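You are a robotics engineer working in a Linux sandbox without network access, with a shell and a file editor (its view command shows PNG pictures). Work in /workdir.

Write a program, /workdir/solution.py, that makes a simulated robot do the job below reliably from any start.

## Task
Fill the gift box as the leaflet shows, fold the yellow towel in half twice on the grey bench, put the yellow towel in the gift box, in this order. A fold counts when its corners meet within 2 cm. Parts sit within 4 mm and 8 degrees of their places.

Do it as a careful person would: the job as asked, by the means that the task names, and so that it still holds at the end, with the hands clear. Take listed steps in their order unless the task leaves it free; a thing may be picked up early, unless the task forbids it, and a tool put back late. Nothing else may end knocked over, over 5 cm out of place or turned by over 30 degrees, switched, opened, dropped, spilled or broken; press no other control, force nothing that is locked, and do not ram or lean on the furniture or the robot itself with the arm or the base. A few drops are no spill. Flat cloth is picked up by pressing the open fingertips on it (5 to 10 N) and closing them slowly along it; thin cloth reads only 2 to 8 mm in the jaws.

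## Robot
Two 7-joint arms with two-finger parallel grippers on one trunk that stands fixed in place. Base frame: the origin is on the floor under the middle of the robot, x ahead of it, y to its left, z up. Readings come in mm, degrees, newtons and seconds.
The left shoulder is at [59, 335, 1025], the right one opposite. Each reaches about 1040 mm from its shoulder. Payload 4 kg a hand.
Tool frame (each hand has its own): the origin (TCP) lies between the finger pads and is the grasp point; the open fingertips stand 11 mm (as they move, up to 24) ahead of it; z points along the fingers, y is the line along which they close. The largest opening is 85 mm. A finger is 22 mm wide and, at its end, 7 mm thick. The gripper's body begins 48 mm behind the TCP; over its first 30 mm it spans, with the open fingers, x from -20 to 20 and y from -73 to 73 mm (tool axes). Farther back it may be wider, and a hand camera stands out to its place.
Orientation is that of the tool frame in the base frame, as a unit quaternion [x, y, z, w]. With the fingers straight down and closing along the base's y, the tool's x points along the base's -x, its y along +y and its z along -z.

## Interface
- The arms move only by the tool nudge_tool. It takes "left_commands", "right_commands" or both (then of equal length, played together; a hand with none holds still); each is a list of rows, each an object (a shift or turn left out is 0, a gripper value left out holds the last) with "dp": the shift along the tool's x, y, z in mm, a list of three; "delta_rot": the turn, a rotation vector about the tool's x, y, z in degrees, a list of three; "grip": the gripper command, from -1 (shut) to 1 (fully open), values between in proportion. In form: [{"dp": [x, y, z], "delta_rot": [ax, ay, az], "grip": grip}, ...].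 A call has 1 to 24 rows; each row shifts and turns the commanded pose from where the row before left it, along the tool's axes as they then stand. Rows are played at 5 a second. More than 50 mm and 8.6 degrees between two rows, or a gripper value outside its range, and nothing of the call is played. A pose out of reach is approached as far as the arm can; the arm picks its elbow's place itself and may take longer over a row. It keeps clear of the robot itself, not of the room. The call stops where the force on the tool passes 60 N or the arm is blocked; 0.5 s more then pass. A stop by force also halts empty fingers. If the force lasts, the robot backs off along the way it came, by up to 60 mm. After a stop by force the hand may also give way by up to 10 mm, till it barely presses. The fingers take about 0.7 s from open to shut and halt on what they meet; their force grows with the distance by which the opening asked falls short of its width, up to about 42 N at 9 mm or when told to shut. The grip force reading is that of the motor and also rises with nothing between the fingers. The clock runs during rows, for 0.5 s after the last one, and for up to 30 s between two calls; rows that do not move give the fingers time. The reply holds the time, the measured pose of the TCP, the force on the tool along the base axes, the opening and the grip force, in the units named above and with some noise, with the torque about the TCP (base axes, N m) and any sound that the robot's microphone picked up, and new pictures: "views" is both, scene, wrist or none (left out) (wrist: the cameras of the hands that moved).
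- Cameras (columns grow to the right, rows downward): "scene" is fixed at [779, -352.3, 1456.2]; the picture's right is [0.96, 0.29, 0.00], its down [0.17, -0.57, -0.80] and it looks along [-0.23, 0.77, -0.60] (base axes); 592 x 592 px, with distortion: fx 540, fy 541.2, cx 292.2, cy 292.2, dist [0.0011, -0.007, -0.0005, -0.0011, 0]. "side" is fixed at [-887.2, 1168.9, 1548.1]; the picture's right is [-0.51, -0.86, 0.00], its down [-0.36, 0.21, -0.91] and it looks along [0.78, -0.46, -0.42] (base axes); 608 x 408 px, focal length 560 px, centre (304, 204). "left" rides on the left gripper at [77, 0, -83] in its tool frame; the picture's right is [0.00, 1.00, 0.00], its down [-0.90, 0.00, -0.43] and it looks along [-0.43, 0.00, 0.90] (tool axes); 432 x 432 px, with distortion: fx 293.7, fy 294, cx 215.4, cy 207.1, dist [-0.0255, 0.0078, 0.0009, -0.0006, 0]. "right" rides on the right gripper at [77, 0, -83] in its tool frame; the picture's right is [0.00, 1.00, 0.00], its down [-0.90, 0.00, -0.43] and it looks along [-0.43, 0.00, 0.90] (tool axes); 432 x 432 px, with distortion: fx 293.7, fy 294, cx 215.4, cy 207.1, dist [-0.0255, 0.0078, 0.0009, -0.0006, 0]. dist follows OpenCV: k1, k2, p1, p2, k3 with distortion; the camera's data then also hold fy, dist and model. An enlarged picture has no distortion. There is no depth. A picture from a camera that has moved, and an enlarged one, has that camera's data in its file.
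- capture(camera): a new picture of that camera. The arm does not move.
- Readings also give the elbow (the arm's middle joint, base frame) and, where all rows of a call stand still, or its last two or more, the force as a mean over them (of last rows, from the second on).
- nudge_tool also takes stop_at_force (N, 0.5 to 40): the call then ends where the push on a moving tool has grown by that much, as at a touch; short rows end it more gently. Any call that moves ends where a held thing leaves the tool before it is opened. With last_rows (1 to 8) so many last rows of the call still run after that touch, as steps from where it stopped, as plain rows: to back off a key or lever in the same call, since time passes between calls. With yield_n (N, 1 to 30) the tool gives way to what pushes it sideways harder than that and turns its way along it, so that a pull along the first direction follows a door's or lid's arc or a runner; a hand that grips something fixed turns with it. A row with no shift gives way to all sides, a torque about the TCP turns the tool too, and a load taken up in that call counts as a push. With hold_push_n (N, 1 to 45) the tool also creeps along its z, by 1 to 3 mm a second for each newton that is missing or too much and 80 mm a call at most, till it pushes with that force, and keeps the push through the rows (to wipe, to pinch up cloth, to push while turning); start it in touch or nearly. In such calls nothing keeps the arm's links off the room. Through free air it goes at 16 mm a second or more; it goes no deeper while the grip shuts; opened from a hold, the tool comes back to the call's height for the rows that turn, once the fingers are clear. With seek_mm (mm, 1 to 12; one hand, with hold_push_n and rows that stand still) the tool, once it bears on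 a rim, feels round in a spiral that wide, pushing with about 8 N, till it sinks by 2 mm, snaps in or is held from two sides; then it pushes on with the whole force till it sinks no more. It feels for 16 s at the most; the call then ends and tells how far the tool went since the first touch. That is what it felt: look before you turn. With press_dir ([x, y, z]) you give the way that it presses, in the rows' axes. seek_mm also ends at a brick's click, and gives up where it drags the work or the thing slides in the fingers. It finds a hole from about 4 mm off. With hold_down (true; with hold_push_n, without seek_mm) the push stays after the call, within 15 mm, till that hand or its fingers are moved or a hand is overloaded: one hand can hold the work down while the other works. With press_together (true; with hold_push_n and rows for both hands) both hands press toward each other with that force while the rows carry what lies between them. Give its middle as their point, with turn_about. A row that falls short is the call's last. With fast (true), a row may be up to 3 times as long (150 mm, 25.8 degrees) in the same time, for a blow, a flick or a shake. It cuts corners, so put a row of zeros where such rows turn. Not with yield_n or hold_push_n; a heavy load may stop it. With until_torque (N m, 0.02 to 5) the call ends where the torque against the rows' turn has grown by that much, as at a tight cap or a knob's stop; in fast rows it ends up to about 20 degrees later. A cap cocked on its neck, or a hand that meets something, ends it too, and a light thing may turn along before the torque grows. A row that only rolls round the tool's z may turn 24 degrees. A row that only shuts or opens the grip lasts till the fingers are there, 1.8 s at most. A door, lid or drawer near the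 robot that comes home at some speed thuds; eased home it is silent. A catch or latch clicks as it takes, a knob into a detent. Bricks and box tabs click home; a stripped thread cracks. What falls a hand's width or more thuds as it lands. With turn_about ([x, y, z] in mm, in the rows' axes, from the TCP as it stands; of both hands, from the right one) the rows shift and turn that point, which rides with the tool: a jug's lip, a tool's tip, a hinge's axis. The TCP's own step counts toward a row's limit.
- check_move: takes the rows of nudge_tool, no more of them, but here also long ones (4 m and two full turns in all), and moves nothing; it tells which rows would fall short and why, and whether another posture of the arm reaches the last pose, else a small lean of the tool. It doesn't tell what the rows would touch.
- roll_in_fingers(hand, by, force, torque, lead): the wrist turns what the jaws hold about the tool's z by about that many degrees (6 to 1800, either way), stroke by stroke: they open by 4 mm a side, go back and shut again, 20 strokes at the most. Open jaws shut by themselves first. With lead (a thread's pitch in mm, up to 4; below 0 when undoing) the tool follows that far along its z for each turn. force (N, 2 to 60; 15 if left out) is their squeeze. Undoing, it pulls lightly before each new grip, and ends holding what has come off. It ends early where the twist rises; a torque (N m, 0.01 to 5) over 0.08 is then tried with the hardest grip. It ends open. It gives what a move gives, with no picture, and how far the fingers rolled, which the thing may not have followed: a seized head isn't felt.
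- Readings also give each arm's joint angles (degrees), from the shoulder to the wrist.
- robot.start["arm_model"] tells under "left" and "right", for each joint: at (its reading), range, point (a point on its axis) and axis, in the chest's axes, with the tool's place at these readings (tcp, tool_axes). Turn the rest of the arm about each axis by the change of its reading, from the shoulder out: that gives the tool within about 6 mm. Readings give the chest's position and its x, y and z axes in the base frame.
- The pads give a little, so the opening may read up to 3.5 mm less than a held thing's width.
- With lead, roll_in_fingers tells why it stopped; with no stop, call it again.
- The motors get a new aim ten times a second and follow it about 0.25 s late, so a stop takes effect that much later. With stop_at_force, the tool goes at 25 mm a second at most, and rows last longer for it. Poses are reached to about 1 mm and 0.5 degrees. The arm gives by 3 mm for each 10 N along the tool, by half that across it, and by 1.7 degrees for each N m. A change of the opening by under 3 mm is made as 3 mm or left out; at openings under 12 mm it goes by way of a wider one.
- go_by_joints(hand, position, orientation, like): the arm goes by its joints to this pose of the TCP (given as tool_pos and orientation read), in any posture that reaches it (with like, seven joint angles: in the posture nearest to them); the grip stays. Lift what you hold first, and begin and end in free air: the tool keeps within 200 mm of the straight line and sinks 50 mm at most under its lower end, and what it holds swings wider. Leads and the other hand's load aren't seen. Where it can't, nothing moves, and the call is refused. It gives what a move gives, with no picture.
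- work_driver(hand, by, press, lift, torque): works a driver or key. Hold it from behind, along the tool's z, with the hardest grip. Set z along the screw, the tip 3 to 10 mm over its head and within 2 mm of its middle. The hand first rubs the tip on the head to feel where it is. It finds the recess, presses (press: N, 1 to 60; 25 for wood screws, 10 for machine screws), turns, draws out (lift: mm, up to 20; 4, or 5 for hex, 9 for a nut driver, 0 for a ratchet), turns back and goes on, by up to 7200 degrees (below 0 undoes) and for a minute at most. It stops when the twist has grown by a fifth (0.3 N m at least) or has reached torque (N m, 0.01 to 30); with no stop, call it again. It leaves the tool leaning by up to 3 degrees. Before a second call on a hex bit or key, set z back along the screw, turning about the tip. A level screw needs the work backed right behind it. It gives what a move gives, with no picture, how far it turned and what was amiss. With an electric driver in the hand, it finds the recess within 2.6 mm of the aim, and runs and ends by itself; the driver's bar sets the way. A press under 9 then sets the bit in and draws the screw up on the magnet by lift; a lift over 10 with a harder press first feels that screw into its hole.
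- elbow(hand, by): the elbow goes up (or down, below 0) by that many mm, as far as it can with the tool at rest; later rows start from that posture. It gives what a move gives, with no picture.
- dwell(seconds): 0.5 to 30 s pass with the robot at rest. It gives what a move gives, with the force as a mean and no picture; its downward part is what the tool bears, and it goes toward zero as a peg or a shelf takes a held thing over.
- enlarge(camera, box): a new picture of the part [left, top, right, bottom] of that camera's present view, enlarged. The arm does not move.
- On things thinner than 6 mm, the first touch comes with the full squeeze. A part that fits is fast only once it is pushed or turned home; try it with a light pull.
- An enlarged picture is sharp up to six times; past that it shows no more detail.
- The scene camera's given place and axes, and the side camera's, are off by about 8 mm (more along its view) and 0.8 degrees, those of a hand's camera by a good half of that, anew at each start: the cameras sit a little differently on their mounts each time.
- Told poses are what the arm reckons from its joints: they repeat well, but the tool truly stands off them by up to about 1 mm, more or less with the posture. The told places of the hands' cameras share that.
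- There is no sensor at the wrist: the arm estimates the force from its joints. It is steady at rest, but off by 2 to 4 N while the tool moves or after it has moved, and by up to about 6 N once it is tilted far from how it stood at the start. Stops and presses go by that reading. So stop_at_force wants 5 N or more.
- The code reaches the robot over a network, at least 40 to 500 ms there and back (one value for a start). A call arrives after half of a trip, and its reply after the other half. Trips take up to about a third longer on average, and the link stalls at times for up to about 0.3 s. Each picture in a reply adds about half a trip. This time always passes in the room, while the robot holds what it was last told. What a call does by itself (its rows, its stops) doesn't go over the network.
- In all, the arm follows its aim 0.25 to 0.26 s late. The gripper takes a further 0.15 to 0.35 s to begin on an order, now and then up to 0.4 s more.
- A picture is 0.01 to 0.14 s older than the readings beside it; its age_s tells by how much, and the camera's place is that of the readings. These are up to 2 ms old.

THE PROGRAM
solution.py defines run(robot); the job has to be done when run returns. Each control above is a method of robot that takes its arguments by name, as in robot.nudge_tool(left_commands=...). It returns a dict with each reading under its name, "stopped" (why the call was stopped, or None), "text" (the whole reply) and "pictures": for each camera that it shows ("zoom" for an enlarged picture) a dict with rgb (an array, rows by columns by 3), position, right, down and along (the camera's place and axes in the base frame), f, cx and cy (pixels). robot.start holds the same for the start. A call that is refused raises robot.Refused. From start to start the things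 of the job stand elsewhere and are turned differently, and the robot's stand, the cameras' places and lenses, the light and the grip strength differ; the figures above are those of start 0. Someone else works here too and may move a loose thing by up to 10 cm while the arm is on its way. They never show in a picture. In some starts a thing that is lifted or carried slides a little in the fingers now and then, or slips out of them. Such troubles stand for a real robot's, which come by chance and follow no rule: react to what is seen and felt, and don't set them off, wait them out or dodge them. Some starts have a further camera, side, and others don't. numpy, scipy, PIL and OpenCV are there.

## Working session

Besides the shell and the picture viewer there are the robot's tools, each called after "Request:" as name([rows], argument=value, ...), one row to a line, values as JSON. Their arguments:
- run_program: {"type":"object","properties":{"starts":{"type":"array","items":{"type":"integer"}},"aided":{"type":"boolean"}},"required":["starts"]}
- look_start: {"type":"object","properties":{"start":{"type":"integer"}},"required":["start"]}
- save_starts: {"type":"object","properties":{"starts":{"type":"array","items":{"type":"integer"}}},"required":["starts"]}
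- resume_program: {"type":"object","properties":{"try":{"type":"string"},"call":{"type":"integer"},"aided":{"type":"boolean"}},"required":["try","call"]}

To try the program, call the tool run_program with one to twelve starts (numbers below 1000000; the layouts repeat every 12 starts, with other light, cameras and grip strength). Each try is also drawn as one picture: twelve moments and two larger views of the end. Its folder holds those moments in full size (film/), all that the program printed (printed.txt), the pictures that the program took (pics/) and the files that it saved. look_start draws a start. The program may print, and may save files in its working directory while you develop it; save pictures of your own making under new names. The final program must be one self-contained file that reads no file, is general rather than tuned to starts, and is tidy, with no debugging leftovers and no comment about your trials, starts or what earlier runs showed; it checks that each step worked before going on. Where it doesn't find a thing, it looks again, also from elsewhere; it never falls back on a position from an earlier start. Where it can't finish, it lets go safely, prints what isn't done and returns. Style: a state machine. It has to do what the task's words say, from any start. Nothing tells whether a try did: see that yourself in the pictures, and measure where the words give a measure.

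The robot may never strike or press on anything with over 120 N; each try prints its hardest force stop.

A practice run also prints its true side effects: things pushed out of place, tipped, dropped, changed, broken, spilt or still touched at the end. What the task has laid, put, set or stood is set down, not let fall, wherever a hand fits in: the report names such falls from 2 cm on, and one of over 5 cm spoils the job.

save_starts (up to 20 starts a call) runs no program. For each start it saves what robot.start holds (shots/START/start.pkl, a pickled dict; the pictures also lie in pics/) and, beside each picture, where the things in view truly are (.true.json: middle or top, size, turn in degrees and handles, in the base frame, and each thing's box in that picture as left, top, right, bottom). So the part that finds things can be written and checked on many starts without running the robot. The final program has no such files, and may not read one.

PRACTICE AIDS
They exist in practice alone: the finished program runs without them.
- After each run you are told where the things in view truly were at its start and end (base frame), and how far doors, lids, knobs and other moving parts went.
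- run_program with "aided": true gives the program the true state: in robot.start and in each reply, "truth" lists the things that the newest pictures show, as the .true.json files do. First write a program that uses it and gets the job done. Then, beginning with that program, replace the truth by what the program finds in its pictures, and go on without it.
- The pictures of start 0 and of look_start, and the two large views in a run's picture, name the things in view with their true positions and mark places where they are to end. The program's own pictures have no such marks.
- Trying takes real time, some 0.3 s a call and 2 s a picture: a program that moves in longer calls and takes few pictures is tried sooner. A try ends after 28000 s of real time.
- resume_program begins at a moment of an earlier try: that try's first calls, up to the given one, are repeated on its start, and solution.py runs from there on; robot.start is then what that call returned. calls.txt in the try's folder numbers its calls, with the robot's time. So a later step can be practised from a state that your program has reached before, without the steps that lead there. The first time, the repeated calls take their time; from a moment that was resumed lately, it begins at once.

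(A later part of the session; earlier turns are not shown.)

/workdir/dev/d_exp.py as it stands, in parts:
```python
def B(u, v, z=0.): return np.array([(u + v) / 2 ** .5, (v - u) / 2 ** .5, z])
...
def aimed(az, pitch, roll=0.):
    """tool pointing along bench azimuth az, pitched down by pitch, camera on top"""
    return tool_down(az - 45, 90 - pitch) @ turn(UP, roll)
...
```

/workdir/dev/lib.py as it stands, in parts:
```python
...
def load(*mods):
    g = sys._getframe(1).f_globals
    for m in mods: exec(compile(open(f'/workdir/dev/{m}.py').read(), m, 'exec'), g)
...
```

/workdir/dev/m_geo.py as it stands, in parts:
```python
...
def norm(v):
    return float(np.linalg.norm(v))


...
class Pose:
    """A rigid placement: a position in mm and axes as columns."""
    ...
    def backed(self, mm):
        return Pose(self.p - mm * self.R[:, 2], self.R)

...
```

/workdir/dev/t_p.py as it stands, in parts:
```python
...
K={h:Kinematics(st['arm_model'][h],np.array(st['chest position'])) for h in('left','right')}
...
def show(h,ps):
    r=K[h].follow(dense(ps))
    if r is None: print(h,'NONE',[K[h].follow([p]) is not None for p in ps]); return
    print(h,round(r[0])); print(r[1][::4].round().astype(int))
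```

```bash
cd /workdir/dev; cat m_out.py d_exp.py d_rec.py e7.py mk lg pk lib.py t_p.py
```

```text
# ---------------------------------------------------------------- seeing the towel

def balanced(view):
    """The picture as floats, with the colour cast taken out."""
    if "balanced" not in view.cache:
        rgb = cv2.GaussianBlur(view.rgb, (0, 0), 0.7).astype(np.float32)
        total = rgb.sum(axis=2) + 20
        grey = rgb[((rgb.max(axis=2) - rgb.min(axis=2)) / total < 0.07) & (total > 200) & (rgb.max(axis=2) < 250)]
        if len(grey) > 500:
            cast = np.median(grey / grey.mean(axis=1, keepdims=True), axis=0)
            rgb /= cast
        view.cache["balanced"] = rgb
    return view.cache["balanced"]


def towel_mask(view):
    r, g, b = np.moveaxis(balanced(view), 2, 0)
    depth, hue = (g - b) / (g + 15), (g - b) / np.maximum(r - b, 1.0)
    sure = (depth > 0.5) & (hue > 0.55) & (hue < 1.4)
    likely = sure | ((depth > 0.2) & (hue > 0.68) & (hue < 1.4))
    likely |= (depth > 0.17) & (hue > 0.55) & (hue < 1.4) & (ndimage.distance_transform_edt(~ndimage.binary_opening(likely)) < 6)
    labels, n = ndimage.label(cv2.morphologyEx(likely.astype(np.uint8), cv2.MORPH_OPEN, np.ones((3, 3))))
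    votes = np.bincount(labels[sure & (labels > 0)], minlength=2)
    if votes.max() < 60:
        raise Trouble("the towel is not in view")
    return ndimage.binary_fill_holes(labels == votes.argmax())


def contour(mask):
    return max(cv2.findContours(mask.astype(np.uint8), cv2.RETR_EXTERNAL, cv2.CHAIN_APPROX_NONE)[0], key=len)[:, 0].astype(float)


def resample(points, step):
    closed = np.vstack([points, points[:1]])
    s = np.concatenate([[0], np.cumsum(np.linalg.norm(np.diff(closed, axis=0), axis=1))])
    t = np.arange(0, s[-1], step)
    return np.column_stack([np.interp(t, s, closed[:, i]) for i in range(points.shape[1])])


def outline(view, z):
    points = view.on_level(ndimage.gaussian_filter1d(contour(towel_mask(view)), 1.2, axis=0, mode="wrap"), z)
    if cv2.contourArea(points[:, :2].astype(np.float32), oriented=True) < 0:
        points = points[::-1]
    return resample(points, 2.0)


class Tip:
    """A convex corner of an outline, with the two edges that leave it."""

    def __init__(self, ring, i):
        self.edges, self.runs, self.paths, middles, self.bend = [], [], [], [], 0.0
        for way in (1, -1):
            path = ring[(i + way * np.arange(min(170, len(ring) // 2))) % len(ring)]
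            near = path[3:17]
            d = np.linalg.svd(near - near.mean(axis=0))[2][0]
            d = d * np.sign(d @ (near[-1] - near[0]))
            self.bend = max(self.bend, np.abs((near - near.mean(axis=0)) @ np.cross(UP, d)).max())
            n = 17
            while n < len(path):
                chord = unit(path[n] - path[3])
                if np.abs((path[3:n] - path[3]) @ np.cross(UP, chord)).max() > 2.0 + 0.05 * n:
                    break
                n += 1
            self.edges.append(d), self.runs.append(2.0 * max(n - 3, 10)), self.paths.append(path), middles.append(near.mean(axis=0))
        self.angle = angle_between(*self.edges)
        t = np.linalg.lstsq(np.column_stack([self.edges[0], -self.edges[1]]), middles[1] - middles[0], rcond=None)[0]
        self.p = middles[0] + t[0] * self.edges[0]
        self.blunt = norm(self.p - ring[i])
        self.inward = unit(self.edges[0] + self.edges[1])
        self.flaw = abs(self.angle - 90) / 12 + max(0, self.blunt - 2.5) / 2 + max(0, self.bend - 0.8) / 1.0


def tips(ring):
    ahead, behind = unit(np.roll(ring, -8, axis=0) - ring), unit(ring - np.roll(ring, 8, axis=0))
    bend = np.degrees(np.arctan2(np.cross(behind, ahead)[:, 2], (behind * ahead).sum(axis=1)))
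    peaks = np.flatnonzero((bend == ndimage.maximum_filter1d(bend, 13, mode="wrap")) & (bend > 45))
    return [Tip(ring, i) for i in peaks]

def B(u, v, z=0.): return np.array([(u + v) / 2 ** .5, (v - u) / 2 ** .5, z])
def UV(p): p = np.asarray(p); return np.stack([(p[..., 0] - p[..., 1]) / 2 ** .5, (p[..., 0] + p[..., 1]) / 2 ** .5, p[..., 2]], -1)
def truth(rig, name):
    for t in rig.readings.get('truth', []):
        if t['name'] == name: return t
def corners(rig):
    t = truth(rig, 'yellow towel')
    if t is None: return None
    note('corners', UV(np.array(t['own_corners'])).round(), t['lies_open'], t['top_z'])
    return np.array(t['own_corners'])
def goto(rig, arm, poses, **kw):
    r = arm.kin.follow(poses, arm.joints)
    if r is None: raise Trouble(f'no ik {[p.p for p in poses]}')
    return rig.swing(arm, poses[0], r[1][0])
def leaned(arm, p, side, least=0, toward=None):
    az = azimuth(p - arm.kin.shoulder) if toward is None else toward
    for lean in range(least, 91, 5):
        P = Pose(p, tool_down(side, lean, az))
        if norm(P.p - arm.kin.hand * P.R[:, 2] - arm.kin.shoulder) < 700 and arm.kin.follow([P]): return P
    raise Trouble(f'no lean {p}')
def pinch(rig, arm, P, opening=40, push=7, steps=3):
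    if abs(arm.opening - opening) > 1: rig.move({arm: [P.shifted(UP * 60)]}, opening=opening)
    rig.move({arm: [P.shifted(UP * 32)]})
    rig.grip([arm], opening, opening, hold_push_n=push, press_dir=(P.R.T @ -UP).tolist())
    rig.grip([arm], *np.linspace(opening, 0, steps + 1)[1:], hold_push_n=push, press_dir=(P.R.T @ -UP).tolist())
    arm.aim = arm.pose
    note('pinched', arm.width, arm.pose.p - P.p)
def aimed(az, pitch, roll=0.):
    """tool pointing along bench azimuth az, pitched down by pitch, camera on top"""
    return tool_down(az - 45, 90 - pitch) @ turn(UP, roll)
def tip_z(P):
    return 740 + 24 * -P.R[2, 2] + 11 * abs(P.R[2, 0]) + 4
def triangulate(eyes, rays):
    A = sum(np.eye(3) - np.outer(r, r) for r in rays); b = sum((np.eye(3) - np.outer(r, r)) @ e for e, r in zip(eyes, rays))
    return np.linalg.solve(A, b)
def smooth(paths, starts, n):
    """resample waypoints with an eased time law"""
    out = {}
    for arm, way in paths.items():
        way = [starts[arm]] + way; t = np.arange(1, n + 1) / n; s = (t - np.sin(2 * np.pi * t) / (2 * np.pi)) * (len(way) - 1)
        out[arm] = [way[min(int(x), len(way) - 2)].towards(way[min(int(x), len(way) - 2) + 1], x - min(int(x), len(way) - 2)) for x in s]
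    return out
def glide(rig, paths, n, **kw):
    return rig.move(smooth(paths, {a: a.aim for a in paths}, n), **kw)


import pickle, time as _time, traceback
class Recorder:
    def __init__(s, robot):
        s._r, s.start, s.Refused, s.log, s.n = robot, robot.start, robot.Refused, [], 0
        s.log.append(('start', {}, s.strip(robot.start))); s.t0 = _time.time()
        s.f = open('log.txt', 'w'); s.clock = 0
    def strip(s, r):
        r = dict(r); r['pictures'] = {k: {a: b for a, b in p.items() if a != 'rgb'} for k, p in r.get('pictures', {}).items()}
        return r
    def note(s, *a):
        s.f.write(f'[{s.n} {s.clock:.1f}] ' + ' '.join(str(np.round(x, 1).tolist()) if isinstance(x, (np.ndarray, float)) else str(x) for x in a) + '\n'); s.f.flush()
    def __getattr__(s, name):
        def f(**kw):
            t = _time.time()
            try: r = getattr(s._r, name)(**kw)
            except s.Refused as e:
                s.note('REFUSED', name, str(e)[:300]); raise
            s.n += 1; s.clock = r.get('clock', s.clock)
            s.log.append((name, kw, s.strip(r)))
            hands = [h for h in ('left', 'right') if h + '_commands' in kw or kw.get('hand') == h]
            msg = ' '.join(f"{h[0]}{r[h+'_tool_pos']} w{r[h+'_width']} F{r[h+'_force']} J{[round(a) for a in r[h+'_joint angles']]}" for h in hands if h + '_tool_pos' in r)
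            opt = {k: v for k, v in kw.items() if not k.endswith('commands') and k not in ('position', 'orientation', 'like', 'hand')}
            s.note('  .', name[:5], opt or '', msg, r['stopped'] or '', r.get('sound', '') or '', f'({_time.time()-t:.0f}s)')
            odd = [l for l in r['text'].split('\n') if not l.startswith(('clock', 'left_', 'right_', 'chest', 'taken')) and 'joints allow' not in l and 'times; it' not in l and l != r['stopped']]
            if odd: s.note('  !', odd)
            return r
        return f
    def save(s):
        s.note('real', _time.time() - s.t0)
        pickle.dump(s.log, open('log.pkl', 'wb'))
note = None
def run(robot, _run=run):
    global note
    rec = Recorder(robot); note = rec.note
    try: _run(rec)
    except Exception:
        rec.note(traceback.format_exc()); print(traceback.format_exc()[-80:])
    finally: rec.save()

TOP = 740.
def hems(ring):
    """straight stretches of the outline as (a, b, clean_a, clean_b), counter-clockwise"""
    pts = ring[:, :2].astype(np.float32)
    idx = sorted(int(np.argmin(np.linalg.norm(pts - p, axis=1))) for p in cv2.approxPolyDP(pts, 5.0, True)[:, 0])
    while len(idx) > 3:
        bends = []
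        for k in range(len(idx)):
            i, j = idx[k - 1], idx[(k + 1) % len(idx)]
            part = ring[np.arange(i, j + (len(ring) if j < i else 0) + 1) % len(ring)]
            d = part[-1] - part[0]
            bends.append(np.abs((part - part[0]) @ np.cross(UP, unit(d))).max() / (4 + 0.035 * norm(d)))
        if min(bends) > 1: break
        idx.pop(int(np.argmin(bends)))
    good = [t for t in tips(ring) if t.flaw < 2.2]
    out = []
    for k in range(len(idx)):
        ends = []
        for p in (ring[idx[k - 1]], ring[idx[k]]):
            t = min(good, key=lambda t: norm(t.p - p), default=None)
            ends.append((t.p, True) if t is not None and norm(t.p - p) < 14 else (p, False))
        out.append((ends[0][0], ends[1][0], ends[0][1], ends[1][1]))
    return out
def lowest_ray(view, towards):
    r = view.rays(contour(towel_mask(view))); e = r[:, 2] / np.abs(r @ towards)
    return unit(r[e < e.min() + 0.004].mean(0))
class T:
    def __init__(s, rig):
        s.rig, s.L, s.R = rig, rig.left, rig.right
        s.u0 = UV(np.array(truth(rig, 'gift box')['centre']))[0] - 345
        s.standby = Pose(s.W(130, 330, 950), aimed(112, 10))
    def W(s, u, v, z): return B(s.u0 + u, v, z)
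    def tool(s, arm, touch, az, pitch=90):
        """pose whose lowest fingertip edge is at `touch`"""
        for pitch in range(pitch, 5, -5):
            Rm = aimed(az, pitch); P = Pose(touch - Rm @ [-11 if pitch < 90 else 0, 0, 22.5], Rm)
            if norm(P.backed(arm.kin.hand).p - arm.kin.shoulder) < 708: return P
        raise Trouble('far')
    def pinch(s, goals, opening=36, push=7, feel=0):
        rig = s.rig
        rig.move({a: [P.shifted(UP * (feel or 14))] for a, P in goals.items()}, opening=opening)
        for a, P in goals.items(): rig.move({a: [P.shifted(-UP * 1)]}, speed=25, stop_at_force=5)
        z0 = [a.pose.p[2] for a in goals]
        mid = np.mean([P.p for P in goals.values()], axis=0); rows = {}
        for a, P in goals.items():
            y = np.sign(P.R[:, 1] @ (mid - P.p)) * (len(goals) - 1); r = []
            last = opening
            for w in (opening - 8, opening - 16, opening - 24, 0):
                r.append({'grip': grip_command(w), 'dp': [0, y * (last - max(w, 6)) / 2, 0.01]}); last = w
            rows[a.name + '_commands'] = r + [{}, {}]; a.opening = 0
        rig.call('nudge_tool', **rows, hold_push_n=push)
        C = corners(rig)
        for a, z in zip(goals, z0):
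            a.aim = a.pose
            note('PINCH', a.name, 'w', a.width, UV(a.pose.p), 'z0', z, 'F', a.force, 'corner', UV(min(C - a.pose.apply([0, 0, 24]), key=norm)))
        return all(a.width > 1.2 for a in goals)
    def letgo(s, arms):
        s.rig.grip(arms, 45)
        s.rig.move({a: [a.aim.shifted(UP * 70)] for a in arms})
    def survey(s):
        L, R = s.L, s.R; way = {L: [Pose(s.W(0, 650, 1040), aimed(90, 90))]}
        if norm(R.aim.p - s.standby.p) > 5: way[R] = [s.standby]
        s.rig.move(way, opening=85); v = s.rig.look('left'); corners(s.rig)
        return outline(v, TOP + 3.5)
    def one(s, p, az, feel=0):
        rig, L, R = s.rig, s.L, s.R
        P = s.tool(L, at_height(p, TOP + 3), az)
        if not s.pinch({L: P}, feel=feel): s.letgo([L]); return None
        glide(rig, {L: [P.shifted(UP * 180), Pose(s.W(0, 560, 1290), aimed(70, 60))]}, 20)
        if L.width < 1.2: return None
        axis = L.aim.apply([0, 0, 24]); v = rig.look('right'); fwd = unit(level(axis - v.pose.p))
        try: r = lowest_ray(v, fwd); z = (v.pose.p + r * ((axis - v.pose.p) @ fwd) / (r @ fwd))[2]
        except Trouble: z = 1060
        n = axis[2] - z; C = corners(rig); note('HANG', n, 'true', axis[2] - C[:, 2].min())
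        way = [(530, n - 10, 70), (600, n - 50, 75), (790, n - 85, 80), (880, n - 190, 80), (860, 70, 80)]
        note(rig.move({L: [s.tool(L, s.W(0, v, TOP + max(h, 70)), 85, p) for v, h, p in way]}, speed=200))
        s.letgo([L]); return n
    def two(s, a, b, ca, cb):
        rig, L, R = s.rig, s.L, s.R
        e = unit(b - a); n = np.cross(UP, e); az = azimuth(n) + 45
        Pl = s.tool(L, at_height(a + e * (21 if ca else 26) + n * 16, TOP + 3), az)
        Pr = s.tool(R, at_height(b - e * (21 if cb else 26) + n * 14, TOP + 3), np.clip(az, 80, 130), 85)
        rig.move({L: [Pl.shifted(UP * 90)], R: [Pr.shifted(UP * 90)]}, opening=36)
        if not s.pinch({L: Pl, R: Pr}): s.letgo([L, R]); return None
        h = norm(level(R.pose.apply([-8, 0, 24]) - L.pose.apply([0, 0, 24]))) / 2
        def pair(v, z, pl=90, pr=75): return s.tool(L, s.W(-h, v, TOP + z), 90, pl), s.tool(R, s.W(h, v, TOP + z), 95, pr)
        def both(way, **kw):
            r = rig.move({L: [w[0] for w in way], R: [w[1] for w in way]}, **kw)
            if r: note('STOP', r)
        both([(L.aim.shifted(UP * 40), R.aim.shifted(UP * 40)), pair(600, 200, 85, 45), pair(530, 450, 70, 40)], speed=200)
        rig.look_at('scene', s.W(0, 530, 930), 280); corners(rig); note('W', L.width, R.width, L.force, R.force)
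        both([pair(525, 405, 70, 40), pair(570, 380, 75, 40), pair(660, 355, 80, 35), pair(770, 225, 85, 25)], speed=150)
        rig.look('left'); corners(rig)
        if ca and cb and norm(b - a) > 255: note('FINAL'); return 'final'
        both([pair(785, 70, 85, 25)]); s.letgo([L, R]); return 420
    def run(s):
        rig, L, R = s.rig, s.L, s.R
        goto(rig, R, [s.standby]); goto(rig, L, [Pose(s.W(0, 650, 1040), aimed(90, 90))])
        n = None
        for i in range(7):
            ring = s.survey(); U = UV(ring); H = hems(ring)
            front = [h for h in H if abs(wrap(azimuth(h[1] - h[0]) + 45)) < 48 and UV(h[0] + h[1])[1] / 2 < U[:, 1].min() + 110]
            best = max(front, key=lambda h: norm(h[1] - h[0]) + 30 * (h[2] + h[3]), default=None)
            note('ITER', i, n, best and (UV(best[0])[:2].round().tolist(), UV(best[1])[:2].round().tolist(), round(norm(best[1] - best[0])), best[2], best[3]))
            if n is None:
                mid = ring.mean(0); p = ring[np.argmin(U[:, 1])]
                r = s.one(mid + 0.5 * (p - mid), 90, 55)
            elif n > 385 and best and norm(best[1] - best[0]) > 150:
                r = s.two(*best)
            else:
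                t = min(tips(ring), key=lambda t: min(t.flaw, 4) * 25 + UV(t.p)[1])
                r = s.one(t.p + t.inward * 27, np.clip(azimuth(t.inward) + 45, 30, 150))
            if r == 'final': break
            n = r or n
def run(robot):
    T(Rig(robot)).run()
#!/bin/sh
cd /workdir/dev; cat m_geo.py m_kin.py m_rig.py d_exp.py "$@" d_rec.py > ../solution.py; python3 -m py_compile ../solution.py; date
#!/bin/bash
r=$1; shift; cd /workdir
for d in $(ls -d runs/${r}_*); do echo == $d; grep -v '  \. \|^  File\|^    \|^$\|^Traceback' $d/log.txt | grep "${1:-.}" | sed 's/\.0\b//g; s/, /,/g' | cut -c1-${2:-170}; done
#!/usr/bin/env python3
"""pk COLS SIZE RUN sel... : sel = cam:index list, e.g. left:-2 zoom:0 ; one row per start"""
import sys,glob
sys.path.insert(0,'/workdir/dev'); from mont import mont
import numpy as np,os
os.chdir('/workdir'); fs=[]
for d in sorted(glob.glob(f'runs/{sys.argv[3]}*')):
    for s in sys.argv[4:]:
        c,i=s.split(':'); l=[f for f in sorted(glob.glob(f'{d}/pics/*_{c}.png')) if '/000_' not in f]
        try: fs.append(l[int(i)])
        except IndexError: fs.append(np.zeros((10,10,3),np.uint8))
mont(fs,'v/a.png',int(sys.argv[1]),int(sys.argv[2]))
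import pickle, glob, json, sys, os
def load(*mods):
    g = sys._getframe(1).f_globals
    for m in mods: exec(compile(open(f'/workdir/dev/{m}.py').read(), m, 'exec'), g)
def pic(path):
    import cv2, numpy as np
    d = json.load(open(path[:-4] + '.json')); d['rgb'] = cv2.imread(path)[..., ::-1].copy(); return d
from lib import *
load('m_geo','m_kin','m_rig','d_exp')
st=pickle.load(open('/workdir/shots/0/start.pkl','rb'))
K={h:Kinematics(st['arm_model'][h],np.array(st['chest position'])) for h in('left','right')}
def dense(ps):
    out=[ps[0]]
    for a,b in zip(ps,ps[1:]): out+=[a.towards(b,t) for t in (.25,.5,.75,1)]
    return out
def show(h,ps):
    r=K[h].follow(dense(ps))
    if r is None: print(h,'NONE',[K[h].follow([p]) is not None for p in ps]); return
    print(h,round(r[0])); print(r[1][::4].round().astype(int))
```

View /workdir/start0/pics/000_scene.png

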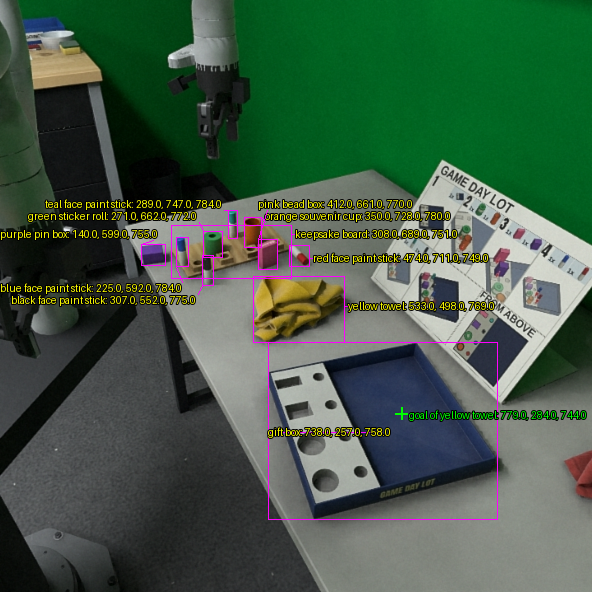

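```bash
cd /workdir; python3 - <<'E'
import json
d=json.load(open(sorted(__import__('glob').glob('shots/0/pics/*scene*.true.json'))[0]))
for t in (d if isinstance(d,list) else d.get('things',d)):
    print(json.dumps(t)[:900])
E
cat dev/mont.py
```

```text
{"name": "gift box", "centre": [738.0, 257.0, 758.0], "size": [290.0, 270.0, 36.0], "yaw": 33.0, "tilt": 0, "foot_top_z": [740.0, 776.0], "box": [268, 342, 497, 519]}
{"name": "orange souvenir cup", "centre": [350.0, 728.0, 780.0], "size": [42.0, 41.0, 62.0], "yaw": -128.0, "tilt": 0, "foot_top_z": [749.0, 811.0], "box": [244, 217, 261, 247]}
{"name": "green sticker roll", "centre": [271.0, 662.0, 772.0], "size": [43.0, 43.0, 46.0], "yaw": -164.0, "tilt": 0, "foot_top_z": [749.0, 795.0], "box": [203, 231, 222, 257]}
{"name": "purple pin box", "centre": [140.0, 599.0, 755.0], "size": [40.0, 30.0, 50.0], "yaw": -57.0, "tilt": 90, "foot_top_z": [740.0, 770.0], "box": [141, 244, 165, 265]}
{"name": "pink bead box", "centre": [412.0, 661.0, 770.0], "size": [44.0, 20.0, 60.0], "yaw": -128.0, "tilt": 0, "foot_top_z": [740.0, 800.0], "box": [258, 239, 277, 269]}
{"name": "red face paint stick", "centre": [474.0, 711.0, 749.0], "size": [19.0, 19.0, 70.0], "yaw": 45.0, "tilt": 90, "foot_top_z": [736.0, 762.0], "box": [289, 245, 309, 266]}
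{"name": "blue face paint stick", "centre": [225.0, 592.0, 784.0], "size": [19.0, 19.0, 70.0], "yaw": 169.0, "tilt": 0, "foot_top_z": [749.0, 819.0], "box": [176, 237, 188, 266]}
{"name": "black face paint stick", "centre": [307.0, 552.0, 775.0], "size": [19.0, 19.0, 70.0], "yaw": -155.0, "tilt": 0, "foot_top_z": [740.0, 810.0], "box": [202, 255, 213, 285]}
{"name": "teal face paint stick", "centre": [289.0, 747.0, 784.0], "size": [19.0, 19.0, 70.0], "yaw": -62.0, "tilt": 0, "foot_top_z": [749.0, 819.0], "box": [228, 210, 237, 238]}
{"name": "yellow towel", "centre": [533.0, 498.0, 769.0], "corners": [[490.0, 398.0, 751.0], [619.0, 561.0, 750.0], [575.0, 604.0, 756.0], [445.0, 489.0, 768.0]], "top_z": 819.0, "own_corners": [[469.0, 410.0, 744.0], [542.0, 488.0, 742.0], [575.0, 604.0, 756.0], [504.0, 439.0, 800.0]], "lies_open": 0.16, "box": [253, 276, 344, 342]}
{"name": "grey bench", "top": [912.0, 361.0, 740.0], "size": [1800.0, 780.0], "yaw": -45.0}
{"name": "gift box", "top": [779.0, 284.0, 744.0], "size": [182.0, 260.0], "yaw": 33.0}
{"name": "keepsake board", "centre": [308.0, 689.0, 751.0], "size": [130.0, 270.0, 23.0], "yaw": -45.0, "tilt": 0, "foot_top_z": [740.0, 763.0], "box": [171, 225, 291, 278]}
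import sys, cv2, numpy as np, glob, os
def mont(files, out, cols=3, size=430, label=True):
    ims=[]
    for f in files:
        im=cv2.imread(f) if isinstance(f,str) else f
        k=size/max(im.shape[:2]); im=cv2.resize(im,None,fx=k,fy=k,interpolation=cv2.INTER_AREA if k<1 else cv2.INTER_CUBIC)
        c=np.zeros((size,size,3),np.uint8); c[:im.shape[0],:im.shape[1]]=im[:size,:size]
        if label and isinstance(f,str):
            p=f.split('/'); t=(p[1] if len(p)>2 else '')+' '+os.path.basename(f)[:-4]
            cv2.putText(c,t,(3,14),0,0.45,(0,0,0),3); cv2.putText(c,t,(3,14),0,0.45,(255,255,255),1)
        ims.append(c)
    while len(ims)%cols: ims.append(np.zeros_like(ims[0]))
    cv2.imwrite(out,np.vstack([np.hstack(ims[i:i+cols]) for i in range(0,len(ims),cols)]))
if __name__=='__main__':
    mont(sys.argv[3:],'/workdir/v/a.png',int(sys.argv[1]),int(sys.argv[2]))
```

```bash
cd /workdir/dev; sed -i 's/Pose(s.W(130, 330, 950), aimed(112, 10))/Pose(s.W(110, 390, 950), aimed(110, 5))/' e7.py
cat > t_p1.py <<'E'
from t_p import *
def tool(h, touch, az, pitch=90):
    for pitch in range(pitch, 5, -5):
        Rm = aimed(az, pitch); P = Pose(touch - Rm @ [-11 if pitch < 90 else 0, 0, 22.5], Rm)
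        if norm(P.backed(K[h].hand).p - K[h].shoulder) < 708: return P
for u0 in (-75,10,80):
    W=lambda u,v,z:B(u0+u,v,z)
    print('u0',u0)
    sb=Pose(W(110,390,950),aimed(110,5))
    show('right',[sb,tool('right',W(120,600,833),95,85),tool('right',W(120,600,743),95,85),tool('right',W(120,600,940),95,45),tool('right',W(120,530,1190),95,40),tool('right',W(120,660,1095),95,35),tool('right',W(120,770,965),95,25),tool('right',W(120,785,810),95,25),sb])
    sv=Pose(W(0,650,1040),aimed(90,90))
    show('left',[sv,tool('left',W(0,700,743),90),Pose(W(0,560,1290),aimed(70,60)),tool('left',W(0,880,900),85,80),sv,tool('left',W(-120,600,743),90),tool('left',W(-120,530,1190),90,70),tool('left',W(-120,770,965),90,85)])
E
python3 t_p1.py
```

```text
u0 -75
right 52
[[  70   51    0  130   -5  -86    0]
 [  63   67    0   33    7   56  -16]
 [  63   72    0   38    8   46  -18]
 [  65   48    0   65   26   25  -35]
 [  69   29    0   57   20   47  -26]
 [  65   47    0   46   21   35  -26]
 [  62   68    0   35   41   17  -45]
 [  73   88   49   33   50   -3 -102]
 [  70   51    0  130   -5  -86    0]]
left 40
[[-28  12   0  94   0  74 -17]
 [-30  41   0 108   0  32 -15]
 [-21 -18   0  83   2  85  -4]
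 [-34  41   0  70   1  59  -7]
 [-28  12   0  94   0  74 -17]
 [-46  34   0 129   0  17   1]
 [-47 -21   0  95  -1  86   2]
 [-45  25   0  85   0  65   1]]
u0 10
right 51
[[ 55  51   0 135  10 -91   1]
 [ 56  62   0  43   4  50  -8]
 [ 56  72   0  35   3  53  -7]
 [ 58  45   0  72  16  20 -21]
 [ 60  25   0  64  11  42 -15]
 [ 57  43   0  54  12  29 -14]
 [ 55  64   0  44  33   9 -35]
 [ 61  80  20  39  47  -3 -68]
 [ 55  51   0 135  10 -91   1]]
left 39
[[-17  17   0  88   0  76 -28]
 [-20  43   0 102   0  35 -25]
 [  2 -12   0  79  13  86 -25]
 [-26  44   0  64   3  62 -16]
 [-17  17   0  88   0  76 -28]
 [-31  34   0 128   0  18 -14]
 [-17 -18   0  93   9  87 -27]
 [-35  26   0  83   1  66 -10]]
u0 80
right 51
[[ 23  54 -25 135  24 -83  21]
 [ 51  65   0  35   0  60  -1]
 [ 51  70   0  40   0  50  -1]
 [ 51  44   0  74   2  17  -2]
 [ 52  23   0  67   2  40  -2]
 [ 50  41   0  57   0  26   0]
 [ 45  62 -11  48  44   7 -35]
 [ 49  77   0  43   8  -5  -8]
 [ 32  52 -13 135  24 -87  12]]
left 39
[[ -9  22   0  81   0  78 -36]
 [-12  46   0  94   0  40 -33]
 [ 12  -5   0  73  18  87 -35]
 [-19  48   0  56   4  67 -22]
 [ -9  22   0  81   0  78 -36]
 [-20  35   0 123   0  21 -25]
 [  0 -13   0  90  14  89 -44]
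 [-27  29   0  80   2  67 -18]]
```

```bash
cd /workdir; dev/mk m_out.py e7.py
```

```text
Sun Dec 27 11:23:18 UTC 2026
```

Request:
run_program(starts=[0,1,2,3,4,5], aided=true)

```text
start 0: the program ran to its end; ended at 138 s after 58 calls; force stops 0; side effects: none; picture: runs/011_start0/film.png
truly, at the start (base frame, mm): gift box middle [738.0, 257.0, 758.0], turned 33.0 degrees; orange souvenir cup middle [350.0, 728.0, 780.0], turned -128.0 degrees; green sticker roll middle [271.0, 662.0, 772.0], turned -164.0 degrees; purple pin box middle [140.0, 599.0, 755.0], turned -57.0 degrees; pink bead box middle [412.0, 661.0, 770.0], turned -128.0 degrees; red face paint stick middle [474.0, 711.0, 749.0], turned 45.0 degrees; blue face paint stick middle [225.0, 592.0, 784.0], turned 169.0 degrees; black face paint stick middle [307.0, 552.0, 775.0], turned -155.0 degrees; teal face paint stick middle [289.0, 747.0, 784.0], turned -62.0 degrees; yellow towel middle [533.0, 498.0, 769.0], its own corners [[469.0, 410.0, 744.0], [542.0, 488.0, 742.0], [575.0, 604.0, 756.0], [504.0, 439.0, 800.0]], 16% lying open; grey bench top [912.0, 361.0, 740.0], turned -45.0 degrees; gift box top [779.0, 284.0, 744.0], turned 33.0 degrees; keepsake board middle [308.0, 689.0, 751.0], turned -45.0 degrees
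truly, at the end (base frame, mm): gift box middle [738.0, 257.0, 758.0], turned 33.0 degrees; orange souvenir cup middle [350.0, 728.0, 780.0], turned -128.0 degrees; green sticker roll middle [271.0, 662.0, 772.0], turned -164.0 degrees; purple pin box middle [140.0, 599.0, 755.0], turned -57.0 degrees; pink bead box middle [412.0, 661.0, 770.0], turned -128.0 degrees; red face paint stick middle [474.0, 711.0, 749.0], turned 45.0 degrees; blue face paint stick middle [225.0, 592.0, 784.0], turned 169.0 degrees; black face paint stick middle [307.0, 552.0, 775.0], turned -155.0 degrees; teal face paint stick middle [289.0, 747.0, 784.0], turned -62.0 degrees; yellow towel middle [592.0, 579.0, 752.0], its own corners [[578.0, 696.0, 743.0], [486.0, 510.0, 743.0], [419.0, 544.0, 743.0], [553.0, 588.0, 748.0]], 40% lying open; grey bench top [912.0, 361.0, 740.0], turned -45.0 degrees; gift box top [779.0, 284.0, 744.0], turned 33.0 degrees; leaflet middle [872.0, 589.0, 873.0], turned -47.0 degrees; keepsake board middle [308.0, 689.0, 751.0], turned -45.0 degrees

start 1: the program ran to its end; ended at 172 s after 62 calls; force stops 0; side effects: none; picture: runs/011_start1/film.png
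truly, at the start (base frame, mm): gift box middle [783.0, 183.0, 758.0], turned -46.0 degrees; orange souvenir cup middle [462.0, 789.0, 760.0], turned -38.0 degrees; green sticker roll middle [330.0, 659.0, 772.0], turned 119.0 degrees; purple pin box middle [298.0, 603.0, 774.0], turned 140.0 degrees; pink bead box middle [378.0, 694.0, 779.0], turned -62.0 degrees; red face paint stick middle [367.0, 776.0, 775.0], turned -134.0 degrees; blue face paint stick middle [188.0, 590.0, 775.0], turned 135.0 degrees; black face paint stick middle [373.0, 600.0, 784.0], turned -135.0 degrees; teal face paint stick middle [290.0, 468.0, 775.0], turned -145.0 degrees; yellow towel middle [572.0, 416.0, 771.0], its own corners [[503.0, 330.0, 743.0], [582.0, 407.0, 743.0], [622.0, 511.0, 753.0], [535.0, 372.0, 808.0]], 17% lying open; grey bench top [948.0, 325.0, 740.0], turned -45.0 degrees; gift box top [817.0, 148.0, 744.0], turned -46.0 degrees; keepsake board middle [343.0, 633.0, 751.0], turned -45.0 degrees; leaflet middle [766.0, 615.0, 873.0], turned -48.0 degrees
truly, at the end (base frame, mm): gift box middle [783.0, 183.0, 758.0], turned -46.0 degrees; orange souvenir cup middle [462.0, 789.0, 760.0], turned -38.0 degrees; green sticker roll middle [330.0, 659.0, 772.0], turned 119.0 degrees; purple pin box middle [298.0, 603.0, 774.0], turned 140.0 degrees; pink bead box middle [378.0, 694.0, 779.0], turned -62.0 degrees; red face paint stick middle [367.0, 776.0, 775.0], turned -134.0 degrees; blue face paint stick middle [188.0, 590.0, 775.0], turned 135.0 degrees; black face paint stick middle [373.0, 600.0, 784.0], turned -135.0 degrees; teal face paint stick middle [290.0, 468.0, 775.0], turned -145.0 degrees; yellow towel middle [636.0, 555.0, 763.0],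 its own corners [[672.0, 552.0, 743.0], [674.0, 534.0, 803.0], [648.0, 620.0, 766.0], [523.0, 425.0, 755.0]], 32% lying open; grey bench top [948.0, 325.0, 740.0], turned -45.0 degrees; gift box top [817.0, 148.0, 744.0], turned -46.0 degrees; leaflet middle [769.0, 618.0, 873.0], turned -48.0 degrees; keepsake board middle [343.0, 633.0, 751.0], turned -45.0 degrees

start 2: the program ran to its end; ended at 190 s after 72 calls; force stops 0; side effects: none; picture: runs/011_start2/film.png
truly, at the start (base frame, mm): gift box middle [726.0, 254.0, 758.0], turned 129.0 degrees; orange souvenir cup middle [340.0, 811.0, 780.0], turned -152.0 degrees; green sticker roll middle [185.0, 694.0, 772.0], turned 125.0 degrees; purple pin box middle [248.0, 555.0, 769.0], turned 113.0 degrees; pink bead box middle [271.0, 752.0, 779.0], turned -45.0 degrees; red face paint stick middle [354.0, 644.0, 749.0], turned 43.0 degrees; blue face paint stick middle [132.0, 625.0, 775.0], turned -73.0 degrees; black face paint stick middle [427.0, 757.0, 775.0], turned -8.0 degrees; teal face paint stick middle [285.0, 607.0, 775.0], turned 165.0 degrees; yellow towel middle [484.0, 528.0, 771.0], its own corners [[417.0, 439.0, 744.0], [492.0, 521.0, 742.0], [531.0, 625.0, 753.0], [457.0, 489.0, 812.0]], 17% lying open; grey bench top [877.0, 396.0, 740.0], turned -45.0 degrees; gift box top [695.0, 292.0, 744.0], turned 129.0 degrees
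truly, at the end (base frame, mm): gift box middle [726.0, 254.0, 758.0], turned 129.0 degrees; orange souvenir cup middle [340.0, 811.0, 780.0], turned -152.0 degrees; green sticker roll middle [185.0, 694.0, 772.0], turned 125.0 degrees; purple pin box middle [248.0, 555.0, 769.0], turned 113.0 degrees; pink bead box middle [271.0, 752.0, 779.0], turned -45.0 degrees; red face paint stick middle [354.0, 644.0, 749.0], turned 43.0 degrees; blue face paint stick middle [132.0, 625.0, 775.0], turned -73.0 degrees; black face paint stick middle [427.0, 757.0, 775.0], turned -8.0 degrees; teal face paint stick middle [285.0, 607.0, 775.0], turned 165.0 degrees; yellow towel middle [573.0, 608.0, 762.0], its own corners [[620.0, 591.0, 754.0], [476.0, 478.0, 752.0], [431.0, 498.0, 743.0], [592.0, 615.0, 753.0]], 29% lying open; grey bench top [877.0, 396.0, 740.0], turned -45.0 degrees; gift box top [695.0, 292.0, 744.0], turned 129.0 degrees; leaflet middle [726.0, 694.0, 873.0], turned -45.0 degrees; keepsake board middle [272.0, 704.0, 751.0], turned -45.0 degrees

start 3: the program ran to its end; ended at 159 s after 60 calls; force stops 0; side effects: none; picture: runs/011_start3/film.png
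truly, at the start (base frame, mm): gift box middle [767.0, 231.0, 758.0], turned 21.0 degrees; orange souvenir cup middle [382.0, 762.0, 780.0], turned 92.0 degrees; green sticker roll middle [293.0, 640.0, 772.0], turned 46.0 degrees; purple pin box middle [236.0, 613.0, 774.0], turned -42.0 degrees; pink bead box middle [419.0, 670.0, 779.0], turned -33.0 degrees; red face paint stick middle [259.0, 506.0, 775.0], turned -33.0 degrees; blue face paint stick middle [201.0, 679.0, 775.0], turned 160.0 degrees; black face paint stick middle [353.0, 682.0, 784.0], turned 58.0 degrees; teal face paint stick middle [209.0, 550.0, 775.0], turned -56.0 degrees; yellow towel middle [539.0, 490.0, 762.0], its own corners [[467.0, 407.0, 743.0], [553.0, 472.0, 743.0], [599.0, 587.0, 743.0], [392.0, 437.0, 743.0]], 29% lying open; grey bench top [912.0, 361.0, 740.0], turned -45.0 degrees; gift box top [813.0, 248.0, 744.0], turned 21.0 degrees; keepsake board middle [330.0, 666.0, 751.0], turned -42.0 degrees
truly, at the end (base frame, mm): gift box middle [767.0, 231.0, 758.0], turned 21.0 degrees; orange souvenir cup middle [382.0, 762.0, 780.0], turned 92.0 degrees; green sticker roll middle [293.0, 640.0, 772.0], turned 46.0 degrees; purple pin box middle [236.0, 613.0, 774.0], turned -42.0 degrees; pink bead box middle [419.0, 670.0, 779.0], turned -33.0 degrees; red face paint stick middle [259.0, 506.0, 775.0], turned -33.0 degrees; blue face paint stick middle [201.0, 679.0, 775.0], turned 160.0 degrees; black face paint stick middle [353.0, 682.0, 784.0], turned 58.0 degrees; teal face paint stick middle [209.0, 550.0, 775.0], turned -56.0 degrees; yellow towel middle [626.0, 585.0, 761.0], its own corners [[598.0, 482.0, 749.0], [658.0, 536.0, 776.0], [675.0, 520.0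, 765.0], [537.0, 434.0, 743.0]], 30% lying open; grey bench top [912.0, 361.0, 740.0], turned -45.0 degrees; gift box top [813.0, 248.0, 744.0], turned 21.0 degrees; keepsake board middle [330.0, 666.0, 751.0], turned -42.0 degrees; leaflet middle [786.0, 657.0, 873.0], turned -46.0 degrees

start 4: the program ran to its end; ended at 152 s after 63 calls; force stops 0; side effects: none; picture: runs/011_start4/film.png
truly, at the start (base frame, mm): gift box middle [690.0, 309.0, 758.0], turned 63.0 degrees; orange souvenir cup middle [318.0, 799.0, 780.0], turned -45.0 degrees; green sticker roll middle [223.0, 704.0, 772.0], turned -45.0 degrees; purple pin box middle [136.0, 590.0, 760.0], turned 75.0 degrees; pink bead box middle [247.0, 764.0, 779.0], turned -54.0 degrees; red face paint stick middle [335.0, 738.0, 784.0], turned 172.0 degrees; blue face paint stick middle [193.0, 564.0, 775.0], turned -151.0 degrees; black face paint stick middle [321.0, 867.0, 775.0], turned 73.0 degrees; teal face paint stick middle [276.0, 564.0, 749.0], turned -138.0 degrees; yellow towel middle [493.0, 473.0, 771.0], its own corners [[428.0, 383.0, 743.0], [502.0, 464.0, 743.0], [536.0, 571.0, 750.0], [463.0, 427.0, 811.0]], 17% lying open; grey bench top [877.0, 396.0, 740.0], turned -45.0 degrees; gift box top [712.0, 352.0, 744.0], turned 63.0 degrees; keepsake board middle [272.0, 704.0, 751.0], turned -45.0 degrees
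truly, at the end (base frame, mm): gift box middle [690.0, 309.0, 758.0], turned 63.0 degrees; orange souvenir cup middle [318.0, 799.0, 780.0], turned -45.0 degrees; green sticker roll middle [223.0, 704.0, 772.0], turned -45.0 degrees; purple pin box middle [136.0, 590.0, 760.0], turned 75.0 degrees; pink bead box middle [247.0, 764.0, 779.0], turned -54.0 degrees; red face paint stick middle [335.0, 738.0, 784.0], turned 172.0 degrees; blue face paint stick middle [193.0, 564.0, 775.0], turned -151.0 degrees; black face paint stick middle [321.0, 867.0, 775.0], turned 73.0 degrees; teal face paint stick middle [276.0, 564.0, 749.0], turned -138.0 degrees; yellow towel middle [535.0, 626.0, 761.0], its own corners [[543.0, 435.0, 744.0], [525.0, 717.0, 762.0], [556.0, 608.0, 762.0], [355.0, 602.0, 744.0]], 42% lying open; grey bench top [877.0, 396.0, 740.0], turned -45.0 degrees; gift box top [712.0, 352.0, 744.0], turned 63.0 degrees; leaflet middle [720.0, 724.0, 873.0], turned -47.0 degrees; keepsake board middle [272.0, 704.0, 751.0], turned -45.0 degrees

start 5: the program ran to its end; ended at 134 s after 54 calls; force stops 0; side effects: none; picture: runs/011_start5/film.png
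truly, at the start (base frame, mm): gift box middle [774.0, 241.0, 758.0], turned 144.0 degrees; orange souvenir cup middle [335.0, 862.0, 760.0], turned 52.0 degrees; green sticker roll middle [252.0, 726.0, 772.0], turned -12.0 degrees; purple pin box middle [291.0, 532.0, 765.0], turned 38.0 degrees; pink bead box middle [393.0, 779.0, 779.0], turned 42.0 degrees; red face paint stick middle [262.0, 569.0, 784.0], turned 147.0 degrees; blue face paint stick middle [204.0, 655.0, 784.0], turned -140.0 degrees; black face paint stick middle [310.0, 677.0, 784.0], turned -172.0 degrees; teal face paint stick middle [282.0, 649.0, 784.0], turned 12.0 degrees; yellow towel middle [596.0, 437.0, 770.0], its own corners [[531.0, 349.0, 744.0], [603.0, 428.0, 742.0], [640.0, 538.0, 753.0], [564.0, 382.0, 802.0]], 17% lying open; grey bench top [912.0, 361.0, 740.0], turned -45.0 degrees; gift box top [735.0, 270.0, 744.0], turned 144.0 degrees; keepsake board middle [320.0, 703.0, 751.0], turned -49.0 degrees
truly, at the end (base frame, mm): gift box middle [774.0, 241.0, 758.0], turned 144.0 degrees; orange souvenir cup middle [335.0, 862.0, 760.0], turned 52.0 degrees; green sticker roll middle [252.0, 726.0, 772.0], turned -12.0 degrees; purple pin box middle [291.0, 532.0, 765.0], turned 38.0 degrees; pink bead box middle [393.0, 779.0, 779.0], turned 42.0 degrees; red face paint stick middle [262.0, 569.0, 784.0], turned 147.0 degrees; blue face paint stick middle [204.0, 655.0, 784.0], turned -140.0 degrees; black face paint stick middle [310.0, 677.0, 784.0], turned -172.0 degrees; teal face paint stick middle [282.0, 649.0, 784.0], turned 12.0 degrees; yellow towel middle [614.0, 580.0, 758.0], its own corners [[574.0, 630.0, 764.0], [431.0, 508.0, 743.0], [672.0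, 472.0, 745.0], [572.0, 626.0, 785.0]], 29% lying open; grey bench top [912.0, 361.0, 740.0], turned -45.0 degrees; gift box top [735.0, 270.0, 744.0], turned 144.0 degrees; keepsake board middle [320.0, 703.0, 751.0], turned -49.0 degrees; leaflet middle [810.0, 646.0, 873.0], turned -37.0 degrees
olution.py", line 536, in tool
    raise Trouble('far')
<run_path>.Trouble: far
```

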